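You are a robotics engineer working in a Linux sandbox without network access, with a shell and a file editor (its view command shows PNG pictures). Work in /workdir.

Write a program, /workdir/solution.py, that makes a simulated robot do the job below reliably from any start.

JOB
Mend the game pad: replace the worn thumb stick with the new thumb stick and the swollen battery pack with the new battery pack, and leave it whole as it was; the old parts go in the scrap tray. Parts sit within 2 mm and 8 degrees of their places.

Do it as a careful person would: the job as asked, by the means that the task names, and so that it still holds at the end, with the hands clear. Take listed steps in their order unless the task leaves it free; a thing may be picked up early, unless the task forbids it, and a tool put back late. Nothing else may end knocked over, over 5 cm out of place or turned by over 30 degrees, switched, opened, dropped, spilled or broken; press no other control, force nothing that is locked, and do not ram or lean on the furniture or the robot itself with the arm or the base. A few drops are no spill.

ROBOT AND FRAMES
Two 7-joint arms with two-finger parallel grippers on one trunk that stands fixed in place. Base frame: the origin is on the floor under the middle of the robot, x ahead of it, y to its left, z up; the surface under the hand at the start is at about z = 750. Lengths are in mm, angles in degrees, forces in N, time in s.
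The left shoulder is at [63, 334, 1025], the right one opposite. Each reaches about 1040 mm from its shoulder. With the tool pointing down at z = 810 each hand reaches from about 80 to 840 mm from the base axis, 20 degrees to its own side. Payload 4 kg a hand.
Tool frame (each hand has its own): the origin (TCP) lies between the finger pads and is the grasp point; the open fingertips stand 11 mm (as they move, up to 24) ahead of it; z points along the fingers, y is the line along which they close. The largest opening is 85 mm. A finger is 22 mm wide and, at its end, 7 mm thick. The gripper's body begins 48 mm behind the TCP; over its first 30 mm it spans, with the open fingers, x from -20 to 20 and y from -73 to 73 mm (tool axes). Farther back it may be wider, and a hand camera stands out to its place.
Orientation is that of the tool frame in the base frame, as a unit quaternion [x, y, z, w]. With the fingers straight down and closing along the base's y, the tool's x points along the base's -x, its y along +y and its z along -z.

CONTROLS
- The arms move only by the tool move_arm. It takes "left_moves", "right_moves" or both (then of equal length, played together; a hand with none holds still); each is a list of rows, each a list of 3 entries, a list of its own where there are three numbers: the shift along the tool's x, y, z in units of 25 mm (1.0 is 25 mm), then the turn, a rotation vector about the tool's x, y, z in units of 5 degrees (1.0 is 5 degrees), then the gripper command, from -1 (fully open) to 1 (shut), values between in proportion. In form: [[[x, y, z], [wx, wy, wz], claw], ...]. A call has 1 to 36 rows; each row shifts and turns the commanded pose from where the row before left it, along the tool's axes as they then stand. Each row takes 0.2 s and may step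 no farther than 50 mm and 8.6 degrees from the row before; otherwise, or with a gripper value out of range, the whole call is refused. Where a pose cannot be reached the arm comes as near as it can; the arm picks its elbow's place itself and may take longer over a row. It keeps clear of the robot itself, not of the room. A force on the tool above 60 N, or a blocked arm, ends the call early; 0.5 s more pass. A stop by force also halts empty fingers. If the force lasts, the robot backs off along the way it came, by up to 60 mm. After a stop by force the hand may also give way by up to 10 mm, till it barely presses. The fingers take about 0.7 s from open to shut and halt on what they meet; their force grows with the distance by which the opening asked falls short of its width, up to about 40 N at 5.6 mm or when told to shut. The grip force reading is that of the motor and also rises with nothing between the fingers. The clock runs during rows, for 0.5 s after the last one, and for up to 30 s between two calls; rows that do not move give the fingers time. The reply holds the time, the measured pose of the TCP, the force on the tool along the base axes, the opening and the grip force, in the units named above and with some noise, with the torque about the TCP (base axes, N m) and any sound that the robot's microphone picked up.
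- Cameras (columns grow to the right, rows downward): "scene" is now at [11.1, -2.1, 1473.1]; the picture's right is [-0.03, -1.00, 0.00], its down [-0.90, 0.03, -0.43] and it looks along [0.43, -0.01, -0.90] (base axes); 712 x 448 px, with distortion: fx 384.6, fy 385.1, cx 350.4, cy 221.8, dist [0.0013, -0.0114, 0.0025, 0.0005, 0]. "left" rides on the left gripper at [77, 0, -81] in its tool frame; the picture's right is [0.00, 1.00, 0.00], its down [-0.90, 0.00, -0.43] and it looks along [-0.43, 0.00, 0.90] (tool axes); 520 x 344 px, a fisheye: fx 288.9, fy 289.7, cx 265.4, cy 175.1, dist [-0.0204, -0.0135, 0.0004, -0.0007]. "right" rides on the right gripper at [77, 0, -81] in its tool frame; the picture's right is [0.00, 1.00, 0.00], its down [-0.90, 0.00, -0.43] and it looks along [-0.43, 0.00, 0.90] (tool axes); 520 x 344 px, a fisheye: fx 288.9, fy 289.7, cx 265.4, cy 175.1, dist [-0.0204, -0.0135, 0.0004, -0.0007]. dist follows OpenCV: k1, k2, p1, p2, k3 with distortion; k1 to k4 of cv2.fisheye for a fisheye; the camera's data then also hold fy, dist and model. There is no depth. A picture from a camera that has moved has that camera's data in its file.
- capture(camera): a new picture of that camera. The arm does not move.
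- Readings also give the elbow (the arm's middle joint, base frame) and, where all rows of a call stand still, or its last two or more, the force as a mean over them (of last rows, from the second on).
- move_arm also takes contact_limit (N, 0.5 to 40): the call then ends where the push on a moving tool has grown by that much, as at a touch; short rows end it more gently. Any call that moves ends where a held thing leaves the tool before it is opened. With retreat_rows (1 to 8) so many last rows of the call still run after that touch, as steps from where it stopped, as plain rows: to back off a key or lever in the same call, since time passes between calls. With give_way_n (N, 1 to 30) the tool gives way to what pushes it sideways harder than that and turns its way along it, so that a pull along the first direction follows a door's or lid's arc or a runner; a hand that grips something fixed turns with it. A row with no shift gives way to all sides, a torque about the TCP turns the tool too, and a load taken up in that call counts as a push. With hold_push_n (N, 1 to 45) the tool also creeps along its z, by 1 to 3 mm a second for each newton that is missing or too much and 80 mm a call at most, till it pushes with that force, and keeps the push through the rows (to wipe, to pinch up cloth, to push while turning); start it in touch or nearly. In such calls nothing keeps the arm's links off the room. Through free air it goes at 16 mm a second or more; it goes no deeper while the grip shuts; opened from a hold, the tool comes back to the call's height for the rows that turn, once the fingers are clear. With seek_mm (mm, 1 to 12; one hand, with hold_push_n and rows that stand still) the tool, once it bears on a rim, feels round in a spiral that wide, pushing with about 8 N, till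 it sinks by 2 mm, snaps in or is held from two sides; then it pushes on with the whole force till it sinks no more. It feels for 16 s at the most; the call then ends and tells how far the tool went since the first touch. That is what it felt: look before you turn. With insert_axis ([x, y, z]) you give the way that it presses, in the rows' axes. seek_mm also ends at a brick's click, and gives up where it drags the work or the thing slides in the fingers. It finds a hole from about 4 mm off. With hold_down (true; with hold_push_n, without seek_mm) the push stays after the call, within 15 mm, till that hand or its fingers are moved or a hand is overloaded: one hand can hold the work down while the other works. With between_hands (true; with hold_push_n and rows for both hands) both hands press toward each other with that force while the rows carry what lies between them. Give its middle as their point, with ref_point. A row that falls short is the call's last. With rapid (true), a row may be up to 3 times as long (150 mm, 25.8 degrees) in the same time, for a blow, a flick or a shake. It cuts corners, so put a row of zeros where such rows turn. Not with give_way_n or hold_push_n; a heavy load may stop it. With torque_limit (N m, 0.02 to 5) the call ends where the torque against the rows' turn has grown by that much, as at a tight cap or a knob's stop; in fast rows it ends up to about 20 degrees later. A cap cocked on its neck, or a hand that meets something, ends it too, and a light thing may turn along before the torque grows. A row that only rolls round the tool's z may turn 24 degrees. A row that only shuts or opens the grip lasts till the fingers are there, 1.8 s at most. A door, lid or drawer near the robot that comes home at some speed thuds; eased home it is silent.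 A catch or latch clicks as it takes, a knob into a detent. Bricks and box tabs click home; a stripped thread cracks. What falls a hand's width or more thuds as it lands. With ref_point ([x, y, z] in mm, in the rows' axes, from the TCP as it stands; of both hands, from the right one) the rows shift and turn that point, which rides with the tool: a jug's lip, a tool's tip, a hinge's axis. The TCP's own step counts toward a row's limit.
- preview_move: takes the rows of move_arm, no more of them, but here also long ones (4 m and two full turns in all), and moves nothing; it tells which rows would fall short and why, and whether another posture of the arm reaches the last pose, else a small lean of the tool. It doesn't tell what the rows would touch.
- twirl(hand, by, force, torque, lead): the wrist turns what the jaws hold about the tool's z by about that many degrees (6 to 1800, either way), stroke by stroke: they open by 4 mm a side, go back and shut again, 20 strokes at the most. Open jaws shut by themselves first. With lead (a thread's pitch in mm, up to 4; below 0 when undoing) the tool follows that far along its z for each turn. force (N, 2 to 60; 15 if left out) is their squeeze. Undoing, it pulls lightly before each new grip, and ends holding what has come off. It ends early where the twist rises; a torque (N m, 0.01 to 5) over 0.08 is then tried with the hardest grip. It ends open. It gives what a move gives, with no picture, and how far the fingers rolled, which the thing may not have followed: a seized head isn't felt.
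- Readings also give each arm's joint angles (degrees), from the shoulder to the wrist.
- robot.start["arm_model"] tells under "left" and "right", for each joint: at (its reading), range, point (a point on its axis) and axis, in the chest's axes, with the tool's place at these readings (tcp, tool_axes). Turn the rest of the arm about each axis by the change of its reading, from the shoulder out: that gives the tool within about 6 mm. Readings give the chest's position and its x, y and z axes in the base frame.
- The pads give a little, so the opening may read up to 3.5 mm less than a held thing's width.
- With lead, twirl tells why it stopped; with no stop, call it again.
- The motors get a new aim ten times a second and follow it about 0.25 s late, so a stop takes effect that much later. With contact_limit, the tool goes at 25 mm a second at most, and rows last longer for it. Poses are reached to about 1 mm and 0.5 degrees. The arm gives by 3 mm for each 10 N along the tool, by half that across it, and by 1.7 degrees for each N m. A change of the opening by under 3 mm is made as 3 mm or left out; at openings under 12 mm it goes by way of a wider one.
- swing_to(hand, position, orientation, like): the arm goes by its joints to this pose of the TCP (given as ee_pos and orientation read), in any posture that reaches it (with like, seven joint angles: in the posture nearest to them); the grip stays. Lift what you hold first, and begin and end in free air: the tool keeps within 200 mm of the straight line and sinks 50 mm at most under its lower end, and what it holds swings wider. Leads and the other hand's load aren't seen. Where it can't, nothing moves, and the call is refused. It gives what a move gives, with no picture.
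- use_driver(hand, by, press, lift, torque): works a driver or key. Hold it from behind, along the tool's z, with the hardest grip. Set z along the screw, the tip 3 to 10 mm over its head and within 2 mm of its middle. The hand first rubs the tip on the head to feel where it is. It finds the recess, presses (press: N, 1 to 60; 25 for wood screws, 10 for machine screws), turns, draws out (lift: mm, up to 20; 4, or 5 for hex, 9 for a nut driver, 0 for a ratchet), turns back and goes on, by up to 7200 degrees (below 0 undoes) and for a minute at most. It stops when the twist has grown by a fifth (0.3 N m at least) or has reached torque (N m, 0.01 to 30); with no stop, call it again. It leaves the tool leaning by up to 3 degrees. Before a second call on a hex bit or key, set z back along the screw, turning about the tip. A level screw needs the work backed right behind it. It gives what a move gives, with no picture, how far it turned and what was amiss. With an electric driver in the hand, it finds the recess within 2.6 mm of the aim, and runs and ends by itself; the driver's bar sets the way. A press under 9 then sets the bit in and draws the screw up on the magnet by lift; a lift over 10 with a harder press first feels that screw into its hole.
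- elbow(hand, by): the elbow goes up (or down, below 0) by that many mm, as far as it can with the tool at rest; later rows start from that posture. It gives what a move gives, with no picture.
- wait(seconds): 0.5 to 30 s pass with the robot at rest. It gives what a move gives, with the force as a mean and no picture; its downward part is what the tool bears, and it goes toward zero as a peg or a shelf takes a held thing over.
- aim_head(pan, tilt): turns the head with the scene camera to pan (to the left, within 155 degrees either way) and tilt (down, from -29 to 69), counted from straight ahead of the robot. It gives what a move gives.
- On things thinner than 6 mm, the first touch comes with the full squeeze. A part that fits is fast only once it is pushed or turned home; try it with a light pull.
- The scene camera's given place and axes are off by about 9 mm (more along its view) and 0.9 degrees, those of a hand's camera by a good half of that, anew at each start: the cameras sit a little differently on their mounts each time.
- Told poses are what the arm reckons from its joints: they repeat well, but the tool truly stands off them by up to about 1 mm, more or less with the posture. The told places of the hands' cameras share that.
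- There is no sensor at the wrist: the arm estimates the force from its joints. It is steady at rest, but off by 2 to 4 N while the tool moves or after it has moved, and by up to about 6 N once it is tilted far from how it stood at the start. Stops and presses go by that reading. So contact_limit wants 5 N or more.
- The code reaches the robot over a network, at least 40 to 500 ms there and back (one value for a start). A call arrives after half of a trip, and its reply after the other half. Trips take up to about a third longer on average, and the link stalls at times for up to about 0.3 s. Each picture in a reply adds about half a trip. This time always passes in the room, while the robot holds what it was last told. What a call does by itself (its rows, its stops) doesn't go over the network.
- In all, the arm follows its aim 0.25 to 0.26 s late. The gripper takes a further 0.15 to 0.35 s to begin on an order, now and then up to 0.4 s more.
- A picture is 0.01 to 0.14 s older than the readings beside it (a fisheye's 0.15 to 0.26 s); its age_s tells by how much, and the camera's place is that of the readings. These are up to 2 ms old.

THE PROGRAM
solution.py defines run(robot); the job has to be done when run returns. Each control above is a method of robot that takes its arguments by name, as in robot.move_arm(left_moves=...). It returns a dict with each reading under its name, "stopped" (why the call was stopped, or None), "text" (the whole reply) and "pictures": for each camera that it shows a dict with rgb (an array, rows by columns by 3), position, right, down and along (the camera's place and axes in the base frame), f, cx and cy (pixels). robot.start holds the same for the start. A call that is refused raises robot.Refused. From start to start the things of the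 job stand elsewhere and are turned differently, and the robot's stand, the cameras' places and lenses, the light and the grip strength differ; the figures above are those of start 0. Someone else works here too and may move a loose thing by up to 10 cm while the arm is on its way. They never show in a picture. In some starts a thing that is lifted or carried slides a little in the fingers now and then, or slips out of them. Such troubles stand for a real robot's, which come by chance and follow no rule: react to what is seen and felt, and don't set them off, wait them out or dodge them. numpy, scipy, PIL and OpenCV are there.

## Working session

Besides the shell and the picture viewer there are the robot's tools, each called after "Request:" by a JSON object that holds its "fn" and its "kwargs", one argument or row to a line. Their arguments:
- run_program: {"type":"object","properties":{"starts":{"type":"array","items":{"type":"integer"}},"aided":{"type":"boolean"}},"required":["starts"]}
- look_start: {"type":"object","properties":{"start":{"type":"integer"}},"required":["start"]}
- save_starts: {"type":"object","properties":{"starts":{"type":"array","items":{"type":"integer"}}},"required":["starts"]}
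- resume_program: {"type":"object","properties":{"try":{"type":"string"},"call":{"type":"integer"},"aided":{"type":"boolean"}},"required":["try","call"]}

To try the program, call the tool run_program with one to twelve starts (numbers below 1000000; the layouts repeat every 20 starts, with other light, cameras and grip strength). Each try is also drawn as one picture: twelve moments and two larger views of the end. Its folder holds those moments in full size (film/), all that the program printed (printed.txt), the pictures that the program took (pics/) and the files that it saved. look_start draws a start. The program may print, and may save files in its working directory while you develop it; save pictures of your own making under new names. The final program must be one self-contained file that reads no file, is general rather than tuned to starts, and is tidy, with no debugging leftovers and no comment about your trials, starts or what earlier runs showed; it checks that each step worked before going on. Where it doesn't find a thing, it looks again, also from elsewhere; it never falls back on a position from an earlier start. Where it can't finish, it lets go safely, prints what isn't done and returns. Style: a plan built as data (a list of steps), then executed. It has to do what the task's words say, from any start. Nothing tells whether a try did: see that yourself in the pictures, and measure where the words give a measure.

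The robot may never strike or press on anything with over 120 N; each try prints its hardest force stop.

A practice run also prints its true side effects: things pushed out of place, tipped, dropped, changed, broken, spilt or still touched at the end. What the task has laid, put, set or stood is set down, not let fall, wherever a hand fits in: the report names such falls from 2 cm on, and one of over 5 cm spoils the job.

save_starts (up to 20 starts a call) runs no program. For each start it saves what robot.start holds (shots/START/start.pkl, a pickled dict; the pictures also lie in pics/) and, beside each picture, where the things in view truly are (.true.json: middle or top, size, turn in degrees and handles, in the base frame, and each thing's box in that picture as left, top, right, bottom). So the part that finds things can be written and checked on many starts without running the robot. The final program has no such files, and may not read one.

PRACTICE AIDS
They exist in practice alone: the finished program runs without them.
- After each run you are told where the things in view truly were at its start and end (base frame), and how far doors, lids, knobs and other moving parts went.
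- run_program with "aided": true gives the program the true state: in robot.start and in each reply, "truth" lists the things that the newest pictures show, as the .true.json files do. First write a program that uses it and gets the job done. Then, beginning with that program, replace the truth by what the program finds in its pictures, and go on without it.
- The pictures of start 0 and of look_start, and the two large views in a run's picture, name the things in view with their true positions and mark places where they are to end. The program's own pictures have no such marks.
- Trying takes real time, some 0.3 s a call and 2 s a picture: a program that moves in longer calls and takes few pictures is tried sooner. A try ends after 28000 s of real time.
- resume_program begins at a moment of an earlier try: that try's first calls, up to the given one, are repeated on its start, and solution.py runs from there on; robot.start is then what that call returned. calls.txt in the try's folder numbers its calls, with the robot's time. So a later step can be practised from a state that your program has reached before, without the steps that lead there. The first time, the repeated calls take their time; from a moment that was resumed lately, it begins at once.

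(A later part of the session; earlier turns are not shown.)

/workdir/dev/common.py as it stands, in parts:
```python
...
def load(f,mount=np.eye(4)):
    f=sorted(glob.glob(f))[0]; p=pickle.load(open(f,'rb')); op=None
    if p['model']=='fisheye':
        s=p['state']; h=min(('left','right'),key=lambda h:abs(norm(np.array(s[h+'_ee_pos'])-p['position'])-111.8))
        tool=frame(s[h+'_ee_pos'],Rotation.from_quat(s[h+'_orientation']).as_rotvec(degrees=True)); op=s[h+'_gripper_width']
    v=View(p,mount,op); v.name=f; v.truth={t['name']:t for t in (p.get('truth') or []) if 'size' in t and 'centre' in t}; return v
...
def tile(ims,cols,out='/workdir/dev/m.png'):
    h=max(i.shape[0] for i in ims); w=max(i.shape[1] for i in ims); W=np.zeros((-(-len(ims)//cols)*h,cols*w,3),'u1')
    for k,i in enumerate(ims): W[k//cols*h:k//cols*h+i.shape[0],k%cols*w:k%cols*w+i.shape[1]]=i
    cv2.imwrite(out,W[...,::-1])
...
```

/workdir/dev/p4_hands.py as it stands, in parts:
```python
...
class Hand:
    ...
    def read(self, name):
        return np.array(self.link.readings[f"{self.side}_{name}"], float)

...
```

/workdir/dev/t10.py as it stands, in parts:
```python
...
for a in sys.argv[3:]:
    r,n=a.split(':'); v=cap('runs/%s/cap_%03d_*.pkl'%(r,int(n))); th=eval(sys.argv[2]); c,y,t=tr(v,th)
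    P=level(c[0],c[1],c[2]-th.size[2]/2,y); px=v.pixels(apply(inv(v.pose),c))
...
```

```bash
cd /workdir && cat dev/harness.py | head -90; cat dev/lg.sh; cat dev/t4.py; cat dev/common.py
```

```text
# ======== dev harness
import pickle as _pk, builtins as _bi, traceback as _tb, time as _tm
_log=open('log.txt','w'); _S={'n':0,'c':0,'T':{}}
def _L(*a): _log.write(' '.join(map(str,a))+'\n'); _log.flush()
def print(*a): _L('PRINT',*a); _bi.print(_S['c'],*[str(x).split(': ',1)[-1][:60] for x in a])
_NM={'game pad body':'body','face shell':'shell','worn thumb stick':'wstick','thumb stick':'nstick','battery pack':'npack','swollen battery pack':'spack','battery clamp':'clamp','scrap tray':'tray'}
def _ps(P): return '(%.1f %.1f %.1f y%.1f t%.1f)'%(*P[:3,3],yaw_of(P),min(tilt_of(P),180-tilt_of(P)))
_call=Link.call
def _c(self,control,**k):
    r=_call(self,control,**k); _S['c']+=1; R=self.readings
    h='right' if ('right_moves' in k or k.get('hand')=='right' or k.get('camera')=='right') else 'left'
    extra=[l[:150] for l in r['text'].split('\n') if not l.startswith(('left_','right_','clock','chest','head','left joints allow','right joints allow','truth','stopped','stops so far'))]
    st=(r.get('stopped') or '').replace('the force on the tool changed by as much as was asked','TOUCH').split('; the commanded')[0]
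    if control=='capture':
        d=dict(r['pictures'][k['camera']]); d['truth']=r.get('truth'); d['state']={a:v for a,v in R.items() if a.startswith(('left_','right_'))}
        j=_S.get('job'); hd=j.hand; d['mount']=hd.mount if k['camera']!='scene' else np.eye(4); d['load']=hd.load and hd.load.name; d['held']=hd.held; d['seated']=[p.name for p in j.seated]; d['poses']={t.name:p for t,p in j.poses.items()}; d['bench']=j.bench
        _pk.dump(d,open('cap_%03d_%s.pkl'%(_S['c'],k['camera']),'wb')); _L(_S['c'],'  cap',k['camera'],*extra)
    else:
        o={a:v for a,v in k.items() if a in('contact_limit','hold_push_n','seek_mm','give_way_n')}
        _L(_S['c'],' ',h[0],control[:4],len(k.get(h+'_moves',[])),*['%s=%s'%(a[:4],v) for a,v in o.items()],'t%d'%R['clock'],'P',*R[h+'_ee_pos'],'F',*R[h+'_force'],'w',R[h+'_gripper_width'],'j',*[int(R[h+'_joint angles'][i]) for i in (2,3,6)],st,*extra)
    ch=[]
    for t in r.get('truth') or []:
        if t['name'] in _NM and 'centre' in t:
            v=np.array(t['centre']+[t['yaw'],t['tilt']]); o=_S['T'].get(t['name'])
            if o is None or np.abs(v-o).max()>0.9: _S['T'][t['name']]=v; ch.append(_NM[t['name']]+' %d %d %d y%d t%d'%tuple(v))
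    if ch: _L('        TRUE','; '.join(ch))
    return r
Link.call=_c
def _wrap(n):
    f=getattr(Job,n)
    def g(self,*a,**k):
        _S['job']=self
        nm=[getattr(x,'name',None) or getattr(x,'side',None) for x in a if isinstance(x,(Thing,Hand))]
        if n not in ('spot','track_pad','__init__'): _L('>',n,*nm)
        r=f(self,*a,**k)
        if n=='spot': _L('      spot',*nm,r and _ps(self.poses[a[1]]),_S.get('det'))
        if n=='examine': _L('      examine',np.round(a[1][:2]),'%.2f'%r.score,r.score and _ps(r.pose),r.score and tip_of(r.pose))
        if n=='in_tray': _L('      in_tray',r,self.tray_spot.round())
        if n=='calibrate': _L('      mount',np.round(self.hand.mount[:3,3],1),np.round(turn_of(self.hand.mount),2),'bench %.2f'%self.bench)
        if n in('pick_up','take_out'): _L('      held',_ps(self.hand.held),*np.round(list(vars(self.hand.grip).values()),1))
        return r
    setattr(Job,n,g)
for _n in [n for n,f in vars(Job).items() if callable(f) and n not in ('note','right_way_round','misses_at','look_for','stands_flat','suspects','look_down','top_near','free_body','choose_grip','overview','seize','release','easy_turn','tray_floor','carry_out','carry','set_down','free_place')]: _wrap(_n)
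for _s in PLAN: _s.action=getattr(Job,_s.action.__name__)
_det=detect
def detect(*a,**k):
    r=_det(*a,**k); _S['det']=['%.2f'%m.score for m in r[:3]]; return r
_ma=match_anyhow
def match_anyhow(*a):
    r=list(_ma(*a)); _L('      anyhow',*['%.2f %s %d'%(m.score,_ps(m.pose),tip_of(m.pose)) for m in sorted(r,key=lambda m:-m.score)[:1]]); return r
_fit=fit
def fit(*a,**k):
    m=_fit(*a,**k); import sys
    n=sys._getframe(1).f_code.co_name
    if n in('follow_load','pick_up','sits_at','track_pad'): _L('      fit',n[:5],_ps(inv(a[2])@m.pose),'%.2f'%m.score,len(m.edges[0][0]))
    return m
_G={k:v for k,v in globals().items() if isinstance(v,Thing) or k in('View','Grip','Hand','Job','Match')}
class _P(_pk.Pickler):
    def persistent_id(s,o):
        if isinstance(o,Link): return 'link'
        for k,v in _G.items():
            if v is o: return k
def _dump(j):
    if j.first_view is None or _S.get('mock'): return
    import copy; k=copy.copy(j); k.first_view=k.map_points=k.map_bare=None
    if not _S.get('based'): _S['based']=1; _pk.dump((dict(j.first_view.picture),j.first_view.pose,j.map_bare),open('base.pkl','wb'))
    with open('state_%03d.pkl'%_S['c'],'wb') as f: _P(f).dump((k,_S['step']))
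_co=Job.carry_out
def _co2(self,step): _S['step']=step.words; _dump(self); return _co(self,step)
Job.carry_out=_co2
_lg=Job.let_go
def _lg2(self): _dump(self); return _lg(self)
Job.let_go=_lg2
_SN={'so':1,'co':2,'ws':3,'ns':4,'sp':5,'np':6,'cb':7,'sb':8}; _W=[s.words for s in PLAN]
_carry=Job.carry
def _carry2(self,place):
    key=_S['step']; _S[key]=_S.get(key,0)+1; h=self.hand
    for d in list(_S.get('drops',[])):
        if _W[_SN[d[0]]]==key and d[1]==_S[key]:
            _S['drops'].remove(d); _L('DROP',*d); a=h.aim@h.held; f=d[2]; t=h.turn_to(place@inv(h.held))
            _carry(self,level(*((1-f)*a+f*place)[:3,3],yaw_of(a)+f*t)); a=h.aim
            if d[3]:
                Q=frame((0,0,20),(0,d[3],0))@level(z=-20)
                c=[a@level(yaw=y) for y in range(-150,151,15)]; c=[b for b in c if h.reaches(b@Q,15) and h.bends_to(b@Q) and abs(h.twist(b))<130 and abs(h.turn_to(b))<170]
                if c and d[3]>40: a=min(c,key=lambda b:h.wrist(b@Q)[0]); h.move(a)
                with suppress(Trouble): h.move(a@Q,settle=1)
            h.set_jaws(h.grip.width+16)
            h.move(raised(a,18),settle=1); h.set_jaws(0); h.check_load()
#!/bin/bash
# lg.sh RUN_startN FROM TO : log between call numbers
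awk -v a=$2 -v b=$3 '/^[0-9]+ /{n=$1} n>=a&&n<=b' /workdir/runs/$1/log.txt | sed 's/stopped in row \([0-9]*\) (\(left\|right\) hand)/r\1/; s/ cap left taken/cap/; s/  */ /g; s/battery //; s/thumb //' | awk '/^ /{printf " |%s",$0; next} {printf "\n%s",$0}' | cut -c1-${4:-200}
exec(open('dev/common.py').read())
ims=[]
for n in map(int,sys.argv[3:]):
    v=load('runs/%s*/cap_%03d_*.pkl'%(sys.argv[1],n)); im=(255*(v.picture['rgb']/255)**.75).astype('u1').copy()
    cv2.putText(im,str(n),(5,20),0,.7,(255,0,0),2); ims.append(im)
tile(ims,int(sys.argv[2]))
import pickle,glob,os,sys
for f in ('p0_head','p1_geometry','p2_vision','p3_things'):
    if os.path.exists(f'/workdir/dev/{f}.py'): exec(open(f'/workdir/dev/{f}.py').read())
np.set_printoptions(precision=2,suppress=True,linewidth=200)
def load(f,mount=np.eye(4)):
    f=sorted(glob.glob(f))[0]; p=pickle.load(open(f,'rb')); op=None
    if p['model']=='fisheye':
        s=p['state']; h=min(('left','right'),key=lambda h:abs(norm(np.array(s[h+'_ee_pos'])-p['position'])-111.8))
        tool=frame(s[h+'_ee_pos'],Rotation.from_quat(s[h+'_orientation']).as_rotvec(degrees=True)); op=s[h+'_gripper_width']
    v=View(p,mount,op); v.name=f; v.truth={t['name']:t for t in (p.get('truth') or []) if 'size' in t and 'centre' in t}; return v
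def draw(v,solids,pose,scale=3,box=None,edges=True):
    im=cv2.resize((255*(v.picture['rgb']/255)**.75).astype('u1'),None,fx=scale,fy=scale,interpolation=cv2.INTER_CUBIC); L=inv(v.pose)@pose
    e=find_edges(v,solids,L,3); px=v.pixels(apply(L,e[0])); ok=e[3]&(abs(misses(v,e,L))<1.2)
    for p,o in zip(px,ok): cv2.circle(im,tuple(((p+.5)*scale).astype(int).tolist()),1,(255,0,255) if o else (255,60,0),-1)
    if box:
        c=(v.pixels(L[None,:3,3])[0]*scale) if not len(px) else (px.max(0)+px.min(0))/2*scale
        im=cv2.getRectSubPix(im,(int(box[0]*scale),int(box[1]*scale)),(float(round(c[0])),float(round(c[1]))))
    return im
def tile(ims,cols,out='/workdir/dev/m.png'):
    h=max(i.shape[0] for i in ims); w=max(i.shape[1] for i in ims); W=np.zeros((-(-len(ims)//cols)*h,cols*w,3),'u1')
    for k,i in enumerate(ims): W[k//cols*h:k//cols*h+i.shape[0],k%cols*w:k%cols*w+i.shape[1]]=i
    cv2.imwrite(out,W[...,::-1])
def ps(P): return '%s yaw %.1f tilt %.1f'%(np.round(P[:3,3],2),yaw_of(P),tilt_of(P))
TH={t.name:t for t in (BODY,SHELL,CLAMP,WORN_STICK,NEW_STICK,SWOLLEN_PACK,NEW_PACK,TRAY)}
TN={NEW_STICK:'thumb stick',NEW_PACK:'battery pack'}
def cap(f):
    f=sorted(glob.glob(f))[0]; p=pickle.load(open(f,'rb')); v=load(f,p['mount']); v.p=p
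    v.poses={TH[k]:x for k,x in p['poses'].items()}; v.seated=[TH[k] for k in p['seated']]; v.load=TH.get(p['load']); v.held=p['held']; v.bench=p['bench']; return v
def tr(v,t):
    x=v.truth.get(TN.get(t,t.name)); return x and (x['centre'],x['yaw'],x['tilt'])
```

```bash
cd /workdir && for s in 0 1 2 3 4 5 9 10 11 13 16 19; do echo == $s; grep -n "DROP" runs/019_start$s/log.txt | cut -c1-200; done; ls runs/019_start1 | head -20; du -sh runs; df -h . | tail -1; nproc
```

```text
== 0
187:DROP ns 1 0.4 65
339:DROP np 2 0.5 0
== 1
186:DROP ns 2 1 0
407:DROP np 2 1 0
== 2
183:DROP ns 1 1 65
394:DROP np 1 1 30
== 3
188:DROP ns 2 0.5 65
== 4
188:DROP ns 2 0.9 65
== 5
151:DROP ws 1 0.2 0
== 9
154:DROP ws 1 0.6 65
323:DROP sp 1 0.7 0
== 10
112:DROP co 1 0.1 0
== 11
70:DROP so 1 0.1 0
382:DROP sb 1 0.9 0
== 13
69:DROP so 1 0.45 0
== 16
108:DROP co 1 0.6 65
== 19
147:DROP ws 1 0 65
base.pkl
calls.txt
cap_006_scene.pkl
cap_009_left.pkl
cap_011_left.pkl
cap_013_left.pkl
cap_017_left.pkl
cap_019_left.pkl
cap_021_left.pkl
cap_025_left.pkl
cap_030_left.pkl
cap_046_left.pkl
cap_050_left.pkl
cap_054_left.pkl
cap_070_left.pkl
cap_072_left.pkl
cap_076_left.pkl
cap_089_left.pkl
cap_095_left.pkl
cap_099_left.pkl
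2.7G	runs
/dev/vda        252G  4.3G   77G   6% /
2
```

```bash
cd /workdir && dev/lg.sh 019_start10 143 230 220
```

```text
143 l move 9 t390 P 327.7 -154.6 864.7 F 0.4 0.6 0.4 w 39.6 j -8 78 -4 
> in_tray swollen pack
144 l move 7 t392 P 339.9 -135.5 886.0 F -0.9 0.5 0.6 w 85.2 j -8 102 -4 
145 cap | spot scrap tray (350.1 -155.2 750.0 y-179.9 t0.0) ['1.00', '1.00'] | in_tray True [-27. 0.]
> install new pack
> pick_up new pack
146 l move 4 t395 P 339.2 -135.2 919.1 F -0.3 0.7 0.5 w 68.4 j -9 100 -3 
147 l swin 0 t398 P 325.9 155.2 920.2 F 0.3 -0.3 -0.8 w 68.4 j 0 120 -39 
148 l move 6 t400 P 325.0 156.2 865.3 F -0.5 0.5 0.2 w 68.4 j 0 125 -40 
149 cap | spot new pack (325.1 154.3 750.0 y7.3 t0.0) ['1.00', '1.00']
150 l move 5 t403 P 324.9 154.0 865.5 F -1.3 0.2 0.3 w 40.4 j 0 125 -40 
151 l move 18 cont=7 t408 P 324.4 154.2 777.5 F -0.3 1.0 0.9 w 40.4 j 0 130 -39 
152 l move 3 t410 P 324.1 154.4 777.3 F -0.6 1.1 1.1 w 28.0 j 0 130 -39  | TRUE npack 325 154 755 y7 t0
153 cap | fit pick_ (0.1 0.1 0.0 y-0.1 t0.0) 1.00 68
154 l move 5 t412 P 323.9 154.7 792.7 F 0.2 1.6 -0.7 w 28.0 j 0 129 -39  | TRUE npack 324 155 770 y7 t0 | held (0.1 -0.1 27.3 y-179.9 t0.5) 28.0 180.0 0.0 0.0 0.0
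> line_up
155 l move 14 t416 P 355.3 55.4 825.4 F -1.0 0.3 1.2 w 0.0 j -14 111 -6 r14: the held thing left the tool | TRUE npack 359 55 794 y-54 t12
PRINT fit the new pack: the new battery pack has slipped
> let_go
156 l move 3 t418 P 355.3 55.5 825.5 F -1.1 0.4 1.3 w 0.0 j -14 111 -6 
157 l move 3 t420 P 355.3 55.5 825.5 F -1.0 0.3 1.3 w 40.0 j -14 111 -6  | TRUE npack 366 55 785 y-43 t56
158 l move 6 t422 P 355.5 54.6 864.4 F -0.5 0.2 -0.3 w 40.0 j -16 109 -4 
> install new pack
> pick_up new pack
> search new pack
159 l move 8 t425 P 344.6 68.8 975.8 F -1.7 0.3 -0.4 w 85.2 j -21 121 9 
160 cap
> examine new pack
161 l move 9 t429 P 313.1 116.3 855.2 F -1.5 -0.3 2.8 w 85.2 j -16 142 9 
162 cap
163 l move 7 t431 P 384.6 110.5 855.6 F -0.9 -0.5 1.1 w 85.2 j -19 131 15 
164 cap
165 l move 8 t435 P 309.6 44.5 855.9 F -1.2 1.7 1.1 w 85.2 j -2 134 -5 
166 cap | anyhow 0.41 (361.6 52.2 760.5 y146.7 t34.8) 0 | examine [365. 58.] 0.35 (369.8 60.3 770.8 y-124.1 t33.2) 0
> examine new pack
167 l move 5 t438 P 309.6 43.9 920.2 F -0.8 0.3 0.2 w 85.2 j -6 128 -2 
168 l swin 0 t446 P 139.7 52.3 919.8 F -0.6 0.6 -0.2 w 85.2 j -3 124 -123 
169 l move 6 t448 P 138.5 53.4 856.0 F -1.0 0.5 1.7 w 85.2 j -1 130 -132 
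170 cap
171 l move 7 t451 P 179.8 112.8 856.0 F -0.2 1.4 -1.0 w 85.2 j 2 140 -128 
172 cap
173 l move 8 t454 P 199.9 13.6 855.6 F -0.4 0.1 1.2 w 85.2 j 2 123 -119 
174 cap | anyhow 0.00 (218.2 83.5 750.0 y30.0 t0.0) 0 | examine [215. 68.] 0.00 0 0
> examine new pack
175 l move 5 t457 P 199.4 13.5 919.9 F -1.1 -0.4 -0.4 w 85.2 j 0 118 -112 
176 l swin 0 t462 P 527.1 342.5 920.0 F -1.1 0.5 1.2 w 85.2 j 0 114 -19 
177 l move 6 t464 P 526.6 342.4 856.3 F -1.2 0.9 -0.4 w 85.2 j 2 119 -21 
178 cap
179 l move 7 t467 P 567.2 402.3 855.3 F -0.7 -0.4 0.0 w 85.2 j -3 111 -11 
180 cap
181 l move 8 t470 P 587.1 304.3 855.7 F -0.4 0.3 1.2 w 85.2 j 4 107 -25 
182 cap | anyhow 0.03 (620.1 358.2 750.9 y85.3 t0.7) 0 | examine [602. 358.] 0.03 (620.1 358.2 750.9 y-94.7 t0.7) 0
183 l move 5 t473 P 586.8 304.4 919.9 F -2.2 0.3 0.0 w 85.2 j 2 103 -23 
184 l swin 0 t476 P 307.3 504.8 1009.6 F -1.7 -0.7 0.1 w 85.2 j 4 111 -54 
185 l move 5 t478 P 307.6 505.2 1010.0 F -1.6 -0.7 -0.2 w 85.2 j 4 111 -54 
186 l aim_ 0 t479 P 307.6 505.2 1010.0 F -1.8 -0.7 -0.1 w 85.2 j 4 111 -54 
187 cap scene taken
> examine new pack
188 l move 24 t485 P 103.9 55.9 886.4 F -1.0 0.0 -0.6 w 85.2 j -107 121 -97 left hand out of reach, approached as far as the arm can: row 19 (row 19: the arm would meet the robot's body; short by 30.0 mm and 3.0 degrees)
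PRINT fit the new pack: the left arm fell short of its aim
> let_go
> install new pack
> pick_up new pack
> search new pack
189 l move 13 t489 P 342.5 45.5 976.2 F -1.6 0.9 0.1 w 85.2 j -109 100 -71 
190 cap
> examine new pack
191 l move 9 t493 P 304.1 8.4 855.2 F -1.0 -0.5 0.5 w 85.2 j -133 107 -87 
192 cap
193 l move 7 t496 P 313.3 78.7 856.2 F -1.4 0.7 0.8 w 85.2 j -131 118 -82 
194 cap
195 l move 8 t499 P 376.1 1.0 855.9 F 0.4 0.6 2.2 w 85.2 j -135 99 -79 
196 cap | anyhow 0.43 (361.7 57.0 764.1 y145.6 t13.4) 0 | examine [365. 55.] 0.43 (361.7 57.0 764.1 y-34.4 t13.4) 0
> examine new pack | examine [155. 390.] 0.00 0 0
> examine new pack
197 l move 12 t505 P 161.9 34.6 855.8 F -0.7 0.7 -0.1 w 85.2 j -135 118 -109 
198 cap
199 l move 7 t507 P 171.2 106.2 855.6 F -0.9 -0.2 0.8 w 85.2 j -130 130 -108 
200 cap
201 l move 8 t510 P 233.6 27.9 855.5 F -1.0 0.2 0.7 w 85.2 j -135 115 -98 
202 cap | anyhow 0.00 (214.5 74.5 750.0 y-0.0 t0.0) 0 | examine [222. 82.] 0.00 0 0
203 l move 5 t513 P 233.9 27.7 919.7 F -1.1 -0.3 -0.6 w 85.2 j -131 110 -100 
204 l swin 0 t520 P 307.4 504.2 1010.5 F -0.3 0.6 1.2 w 85.2 j 2 111 -54 
205 l move 5 t522 P 307.7 504.9 1009.5 F -0.5 0.6 1.0 w 85.2 j 2 111 -54 
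206 l aim_ 0 t524 P 307.7 504.9 1009.5 F -0.4 0.6 1.1 w 85.2 j 2 111 -54 
207 cap scene taken
> examine new pack | examine [138. 352.] 0.00 0 0
> examine new pack
208 l move 22 t532 P 92.6 81.9 875.9 F -0.6 1.3 0.8 w 85.2 j -37 126 -164 left hand out of reach, approached as far as the arm can: row 18 (row 18: the arm would meet the robot's body; short by 10.0 mm and 1.0 degrees)
PRINT fit the new pack: the left arm fell short of its aim
> let_go
> install new pack
> pick_up new pack
> search new pack
209 l move 14 t535 P 341.9 47.0 975.7 F -0.7 0.8 -0.5 w 85.2 j -27 102 -114 
210 cap
> examine new pack
211 l move 9 t539 P 301.0 11.3 856.0 F -1.7 -0.2 -0.5 w 85.2 j -24 110 -135 
212 cap
213 l move 7 t542 P 314.4 82.3 855.7 F 0.0 0.0 1.3 w 85.2 j -22 121 -133 
214 cap
215 l move 8 t545 P 371.4 -0.0 856.3 F -0.2 0.8 -0.2 w 85.2 j -23 102 -126 
216 cap | anyhow 0.42 (361.7 57.0 763.6 y145.3 t14.6) 0 | examine [365. 55.] 0.42 (361.7 57.0 763.6 y-34.7 t14.6) 0
> examine new pack
217 l move 12 t550 P 153.0 41.1 855.4 F -0.4 0.6 1.1 w 85.2 j -28 121 -155 
218 cap
219 l move 7 t553 P 167.6 112.2 855.6 F -1.0 0.8 1.4 w 85.2 j -28 133 -155 
220 cap
221 l move 8 t556 P 224.7 29.8 855.5 F -2.0 1.9 0.1 w 85.2 j -26 117 -145 
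222 cap | anyhow 0.04 (202.9 67.8 750.0 y89.2 t0.0) 0 | examine [218. 85.] 0.04 (202.9 67.8 750.0 y-90.8 t0.0) 0
> examine new pack | examine [145. 385.] 0.00 0 0
223 l move 5 t559 P 223.9 29.4 920.4 F -0.2 -0.3 -0.7 w 85.2 j -29 112 -137 
224 l swin 0 t564 P 307.4 504.9 1010.3 F -0.2 0.6 -0.3 w 85.2 j 11 111 -53 
225 l move 5 t566 P 307.5 504.6 1010.1 F -0.2 0.6 -0.3 w 85.2 j 11 111 -54 
226 l aim_ 0 t568 P 307.5 504.6 1010.1 F -0.1 0.7 -0.3 w 85.2 j 11 111 -54 
227 cap scene taken
> examine new pack
228 l move 25 t574 P 103.1 50.8 885.7 F -1.0 1.4 -0.1 w 85.2 j -113 120 -103 left hand out of reach, approached as far as the arm can: row 19 (row 19: the arm would meet the robot's body; short by 4.0 mm and 0.0 degrees)
PRINT fit the new pack: the left arm fell short of its aim
> let_go
> install new pack
> pick_up new pack
> search new pack
229 l move 13 t578 P 343.0 44.6 975.1 F -1.3 0.9 -0.8 w 85.2 j -113 100 -74 
230 cap
> examine new pack
```

View /workdir/runs/019_start10/film.png

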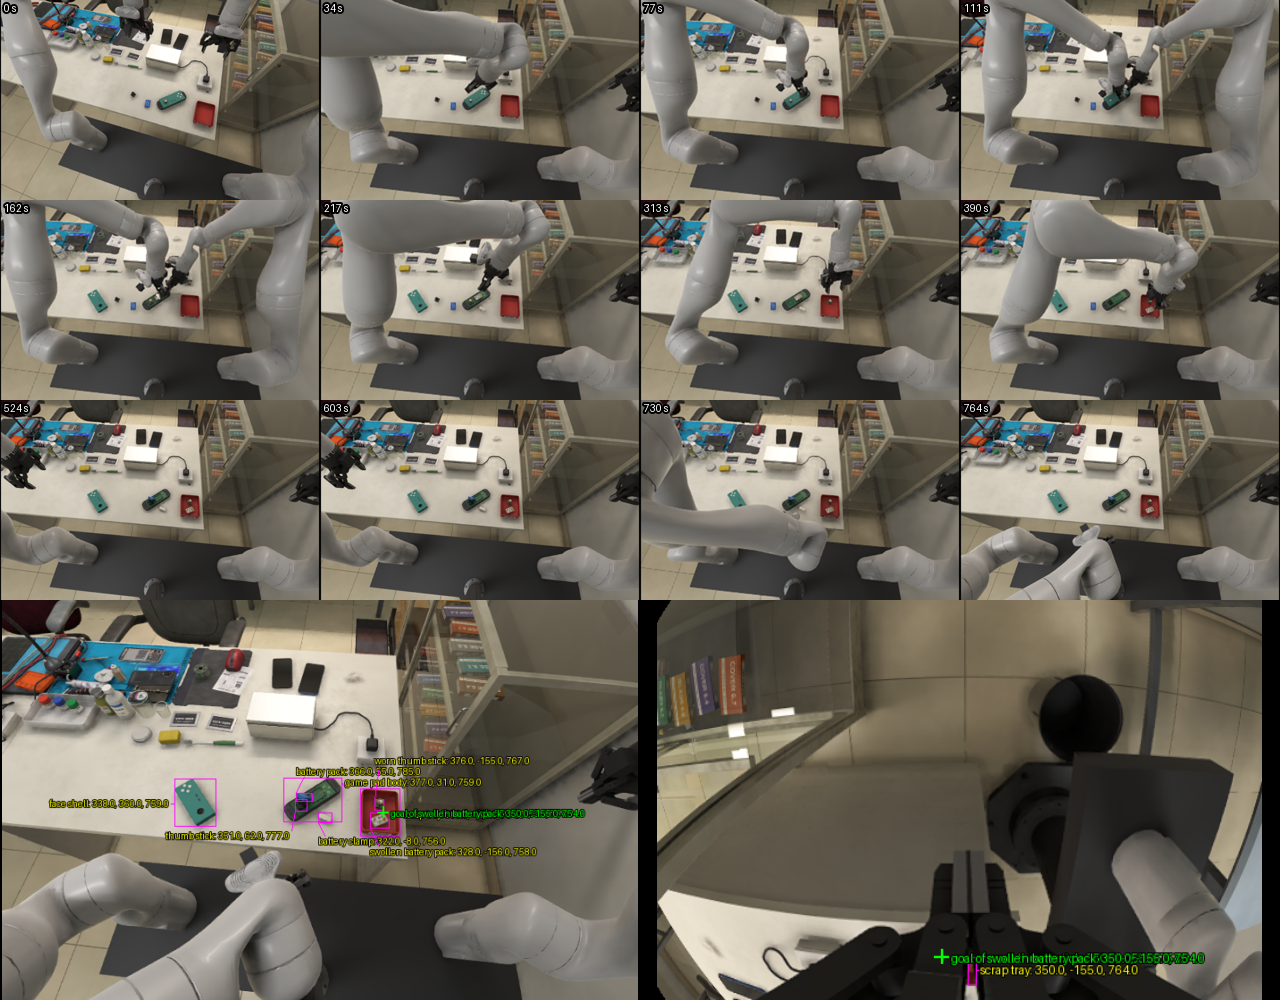

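```bash
cd /workdir && grep -h -B3 -A4 "the held thing left" runs/019_start{0,2,11}/log.txt | cut -c1-200 | grep -v "^>" ; echo; for d in runs/01[0-9]_start*; do grep -H "held thing left" $d/log.txt 2>/dev/null | cut -c1-150; done
```

```text
        TRUE npack 284 225 769 y107 t0
      held (0.1 -0.1 27.7 y-179.9 t0.5) 28.0 180.0 0.0 0.0 0.0
169   l move 28 t416 P 290.5 216.6 810.3 F -0.4 -0.2 0.2 w 0.0 j -1 139 -124 stopped in row 5 (left hand): the held thing left the tool
        TRUE npack 285 225 754 y107 t0
PRINT fit the new battery pack: the new battery pack has slipped
170   l move 3 t417 P 290.6 216.6 810.3 F -0.2 0.1 0.2 w 0.0 j -1 139 -124 
--
        TRUE spack 450 -16 783 y-122 t0
      held (-0.5 -0.1 28.5 y179.9 t0.3) 28.0 180.0 0.0 0.0 0.0
212   l move 19 t474 P 360.2 -188.2 825.7 F 0.6 0.1 0.2 w 0.0 j -27 68 45 stopped in row 19 (left hand): the held thing left the tool
        TRUE wstick 379 -209 767 y-146 t0; spack 348 -195 759 y-150 t1; tray 350 -205 764 y-90 t0
PRINT scrap the swollen battery pack: the swollen battery pack has slipped
213   l move 3 t475 P 360.2 -188.3 825.6 F 0.6 -0.1 0.2 w 0.0 j -27 68 45 
--
        TRUE nstick 461 84 777 y44 t0; spack 423 47 782 y-136 t0
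      held (-0.4 -0.2 28.6 y0.1 t0.0) 28.0 0.0 0.0 0.0 0.0
143   l move 22 t319 P 331.3 -156.8 825.5 F 1.2 -0.5 -1.0 w 0.0 j 10 80 -60 stopped in row 22 (left hand): the held thing left the tool
        TRUE spack 327 -159 758 y-165 t0
PRINT scrap the swollen battery pack: the swollen battery pack has slipped
144   l move 3 t320 P 331.2 -156.7 825.6 F 1.2 -0.4 -1.0 w 0.0 j 10 80 -60 

runs/015_start2/log.txt:82   l move 8 t192 P 486.1 35.3 813.7 F 0.2 2.2 -2.8 w 0.0 j -15 88 75 stopped in row 6 (left hand): the held thing left the t
runs/015_start2/log.txt:PRINT fit the new thumb stick: the left hand was stopped: stopped in row 6 (left hand): the held thing left the tool; the comm
runs/017_start12/log.txt:104   l move 4 t263 P 478.6 109.7 811.8 F -1.3 -2.0 -0.1 w 0.0 j -23 98 74 stopped in row 1 (left hand): the held thing left 
runs/019_start0/log.txt:169   l move 28 t416 P 290.5 216.6 810.3 F -0.4 -0.2 0.2 w 0.0 j -1 139 -124 stopped in row 5 (left hand): the held thing left
runs/019_start10/log.txt:155   l move 14 t416 P 355.3 55.4 825.4 F -1.0 0.3 1.2 w 0.0 j -14 111 -6 stopped in row 14 (left hand): the held thing left 
runs/019_start11/log.txt:143   l move 22 t319 P 331.3 -156.8 825.5 F 1.2 -0.5 -1.0 w 0.0 j 10 80 -60 stopped in row 22 (left hand): the held thing lef
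runs/019_start2/log.txt:212   l move 19 t474 P 360.2 -188.2 825.7 F 0.6 0.1 0.2 w 0.0 j -27 68 45 stopped in row 19 (left hand): the held thing left t
```

```bash
cd /workdir && f(){ dev/lg.sh 019_start$1 $2 $3 260 | grep -v "^[0-9]* l \(move\|swin\|aim_\)[^|]*$" | grep -v "^[0-9]* cap *$" | grep -v "^> \(examine\|let_go\|install\|search\)" | sed 's/ F [-0-9. ]* w / w /; s/ j [-0-9]* [-0-9]* [-0-9]* / /'; }; echo "=== 1"; f 1 236 316; echo "=== 3"; f 3 108 200;  echo "=== 4"; f 4 108 175
```

```text
=== 1

236 cap | fit track (0.4 -0.3 0.0 y-0.0 t0.0) 0.96 383
DROP np 2 1 0
237 l move 8 t581 P 442.0 3.3 826.0 w 28.1  | TRUE npack 442 3 803 y-128 t0
238 l move 3 t582 P 441.9 3.3 825.9 w 43.9  | TRUE npack 442 3 767 y-128 t0
PRINT fit the new pack: the new battery pack has slipped
> pick_up new pack
251 cap | anyhow 0.87 (442.7 2.6 763.4 y52.1 t3.9) 0 | examine [442. 2.] 0.87 (442.7 2.6 763.4 y-127.9 t3.9) 0
254 l move 3 t613 P 441.5 1.0 793.6 w 28.1  | TRUE npack 442 3 768 y-128 t1
255 l move 5 t615 P 441.3 1.0 808.1 w 28.1  | TRUE npack 442 3 782 y-128 t1; nstick 475 45 777 y-38 t0 | held (0.2 0.1 30.4 y179.9 t0.2) 28.0 180.0 0.0 2.5 0.0
> put_away
256 l move 15 t619 P 314.3 38.5 813.2 w 28.1  | TRUE npack 315 39 787 y-128 t3
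257 l move 9 cont=7 t621 P 314.6 38.2 791.6 w 28.1 r7: TOUCH | TRUE npack 315 38 765 y-128 t3
258 l move 4 cont=7 t623 P 314.8 38.1 791.6 w 28.1 r2: TOUCH | TRUE clamp 307 29 755 y-129 t0
259 l move 3 t624 P 314.8 38.0 791.6 w 40.3  | TRUE npack 318 41 762 y-129 t22; clamp 307 29 756 y-129 t0
260 l move 9 t627 P 314.7 38.0 864.7 w 40.3  | TRUE npack 319 43 762 y-129 t21
261 cap | spot new pack False ['0.62', '0.61']
> pick_up new pack
269 cap | anyhow 0.89 (318.6 41.2 757.5 y51.5 t21.5) 0 | examine [320. 42.] 0.89 (318.6 41.2 757.5 y-128.5 t21.5) 0
272 l move 3 t649 P 323.4 49.8 783.2 w 28.1  | TRUE clamp 307 29 755 y-129 t0
273 l move 5 t650 P 323.3 50.5 797.8 w 28.1  | TRUE npack 319 43 776 y-129 t21 | held (-0.1 -0.3 27.7 y-179.8 t0.3) 28.0 180.0 0.0 0.0 0.0
> put_away
274 l move 7 t653 P 314.4 37.9 810.9 w 28.1  | TRUE npack 314 38 788 y-128 t2
275 l move 9 cont=7 t655 P 314.5 38.1 789.3 w 28.1 r7: TOUCH | TRUE npack 315 38 766 y-128 t2; clamp 307 28 756 y-129 t1
276 l move 4 cont=7 t656 P 314.2 38.0 789.3 w 28.1 r2: TOUCH | TRUE npack 314 38 766 y-128 t2
277 l move 3 t658 P 314.2 38.0 789.3 w 40.0  | TRUE npack 317 41 762 y-129 t22; clamp 307 29 756 y-129 t0
278 l move 9 t661 P 313.7 38.0 865.0 w 40.0  | TRUE npack 319 43 762 y-129 t21
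279 cap | spot new pack False ['0.60', '0.59']
> pick_up new pack
287 cap | anyhow 0.87 (317.9 41.3 757.3 y51.1 t21.0) 0 | examine [319. 43.] 0.87 (317.9 41.3 757.3 y-128.9 t21.0) 0
290 l move 3 t683 P 323.5 49.1 783.0 w 28.1  | TRUE clamp 307 29 755 y-129 t0
291 l move 5 t684 P 323.7 49.3 797.9 w 28.1  | TRUE npack 319 43 776 y-129 t21 | held (-0.1 -0.0 27.6 y-180.0 t0.2) 28.0 180.0 0.0 0.0 0.0
> put_away
292 l move 7 t687 P 314.0 44.6 810.5 w 28.1  | TRUE npack 314 45 788 y-129 t0
293 l move 9 cont=7 t689 P 314.1 44.7 788.3 w 28.1 r7: TOUCH | TRUE npack 314 45 766 y-129 t0
295 l move 3 t692 P 314.2 44.8 788.3 w 40.0  | TRUE npack 315 46 762 y-129 t20; clamp 307 28 756 y-129 t0
297 cap | spot new pack False ['0.59', '0.58']
> pick_up new pack
305 cap | anyhow 0.88 (314.8 44.5 757.8 y52.3 t20.2) 0 | examine [316. 46.] 0.88 (314.8 44.5 757.8 y-127.7 t20.2) 0
309 l move 5 t719 P 319.3 52.6 798.2 w 28.1  | TRUE npack 315 46 777 y-129 t20 | held (0.1 0.4 27.3 y179.9 t0.2) 28.0 180.0 0.0 0.0 0.0
> put_away
310 l move 7 t721 P 314.6 45.2 809.7 w 28.1  | TRUE npack 315 45 787 y-128 t4
311 l move 9 cont=7 t723 P 314.6 45.1 789.2 w 28.1 r6: TOUCH | TRUE npack 315 45 766 y-128 t4; clamp 307 28 755 y-129 t0
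313 l move 3 t726 P 314.5 45.0 789.2 w 40.0  | TRUE npack 316 47 761 y-128 t20; clamp 307 28 756 y-129 t0
315 cap | spot new pack False ['0.63', '0.59']
PRINT fit the new pack: the new battery pack cannot be gripped squarely
> pick_up new pack
=== 3

108 l move 14 t287 P 517.0 -55.4 812.5 w 22.1  | TRUE nstick 517 -56 798 y-88 t0
109 l move 10 t293 P 499.0 -56.2 801.3 w 22.1  | TRUE nstick 511 -56 795 y-88 t65
110 l move 3 t295 P 499.2 -56.3 801.0 w 38.0  | TRUE nstick 506 -62 778 y-49 t92
PRINT fit the new stick: the new thumb stick has slipped
> pick_up new stick
123 cap | anyhow 0.45 (497.5 -59.7 759.4 y78.2 t17.2) 0 | examine [498. -68.] 0.45 (497.5 -59.7 759.4 y-101.8 t17.2) 0
129 cap | anyhow 0.35 (505.6 -63.7 781.4 y-138.3 t68.1) 90 | examine [528. -50.] 0.35 (505.6 -63.7 781.4 y-138.3 t68.1) 90
135 cap | anyhow 0.40 (532.7 -67.3 750.0 y-12.4 t0.0) 0 | examine [530. -70.] 0.23 (531.5 -54.9 786.7 y45.5 t3.5) 180
140 cap scene taken
147 cap | anyhow 0.40 (496.7 -61.4 753.7 y-12.7 t11.1) 0 | examine [512. -60.] 0.40 (496.7 -61.4 753.7 y-103.7 t11.1) 0
153 cap | anyhow 0.60 (494.4 -131.9 777.0 y75.7 t0.0) 180 | examine [ 482. -128.] 0.42 (490.3 -133.3 793.1 y76.2 t8.7) 180
159 cap | anyhow 0.35 (504.2 -195.6 754.2 y-12.3 t9.6) 0 | examine [ 492. -192.] 0.35 (504.2 -195.6 754.2 y-101.5 t9.6) 0
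170 cap | anyhow 0.54 (321.4 -98.0 754.7 y61.4 t2.1) 0 | examine [ 318. -102.] 0.33 (322.5 -99.7 769.3 y-27.5 t73.9) 90
176 cap | anyhow 0.36 (218.7 -82.1 745.0 y0.1 t1.7) 0 | examine [225. -78.] 0.26 (218.9 -81.3 750.0 y-90.2 t0.0) 0
182 cap | anyhow 0.29 (218.5 -57.3 745.1 y90.0 t3.1) 0 | examine [225. -55.] 0.25 (219.1 -56.1 750.0 y-89.6 t0.0) 0
190 cap | anyhow 0.37 (377.7 -37.6 782.9 y71.7 t5.4) 180 | examine [380. -40.] 0.37 (377.7 -37.6 782.9 y71.7 t5.4) 180
196 cap | anyhow 0.25 (368.9 -225.6 744.9 y9.9 t24.2) 0 | examine [ 378. -228.] 0.22 (379.1 -213.3 788.1 y-5.2 t27.8) 180
=== 4

108 cap | fit track (-1.2 -0.5 0.0 y-0.0 t0.0) 0.83 313
DROP ns 2 0.9 65
109 l move 7 t257 P 336.1 53.5 815.4 w 22.1  | TRUE nstick 336 54 802 y-135 t1
110 l move 6 t259 P 336.1 53.2 815.8 w 22.1  | TRUE nstick 336 53 802 y-90 t0
111 l move 10 t265 P 322.8 53.1 807.6 w 22.1 left hand out of reach, approached as far as the arm can: row 8 (row 8: joint 6, 7 at its end (1 is at the shoulder); short by 3.0 mm and 6.0 degrees) | TRUE nstick 333 53 799 y-90 t50
112 l move 3 t266 P 322.8 53.2 807.5 w 37.6  | TRUE nstick 344 61 774 y166 t107
PRINT fit the new stick: the new thumb stick has slipped
> pick_up new stick
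125 cap | anyhow 0.49 (341.3 48.7 777.8 y-105.2 t75.3) 90 | examine [348. 70.] 0.49 (341.3 48.7 777.8 y-105.2 t75.3) 90
131 cap | anyhow 0.37 (432.6 -21.8 766.7 y42.6 t12.0) 180 | examine [420. -32.] 0.36 (407.2 -44.8 753.7 y133.0 t13.5) 0
137 cap | anyhow 0.50 (337.2 50.4 750.0 y44.3 t0.0) 0 | examine [340. 45.] 0.49 (336.6 50.4 754.6 y133.9 t11.3) 0
142 cap scene taken
149 cap | anyhow 0.44 (383.3 14.8 761.0 y45.7 t90.0) 90 | examine [362. -2.] 0.26 (357.1 -4.6 779.6 y43.3 t13.1) 180
155 cap | anyhow 0.28 (327.7 200.5 793.4 y13.2 t9.7) 180 | examine [335. 195.] 0.28 (327.7 200.5 793.4 y13.2 t9.7) 180
161 cap | anyhow 0.36 (303.5 62.8 757.4 y36.9 t11.7) 0 | examine [302. 55.] 0.36 (303.5 62.8 757.4 y125.9 t11.7) 0
170 cap | anyhow 0.24 (168.0 122.0 756.6 y-0.4 t8.7) 180 | examine [178. 140.] 0.22 (169.8 121.4 750.0 y89.3 t0.0) 0
PRINT fit the new stick: the left arm fell short of its aim
> pick_up new stick
```

```bash
cd /workdir && cat > dev/t5.py <<'EOF'
exec(open('dev/common.py').read())
# t5.py COLS SCALE run:cap ...   centre crops
ims=[]; s=float(sys.argv[2])
for a in sys.argv[3:]:
    r,ns=a.split(':')
    for n in map(int,ns.split(',')):
        v=load('runs/%s/cap_%03d_*.pkl'%(r,n)); im=(255*(v.picture['rgb']/255)**.6).astype('u1')[60:290,115:415]
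        im=cv2.resize(im,None,fx=s,fy=s,interpolation=cv2.INTER_CUBIC); cv2.putText(im,r[9:]+':'+str(n),(5,20),0,.7,(255,0,0),2); ims.append(im)
tile(ims,int(sys.argv[1]))
EOF
python3 dev/t5.py 3 1.6 019_start3:119,121,123 019_start4:121,123,125 019_start10:162,164,166
```

```text
(no output)
```

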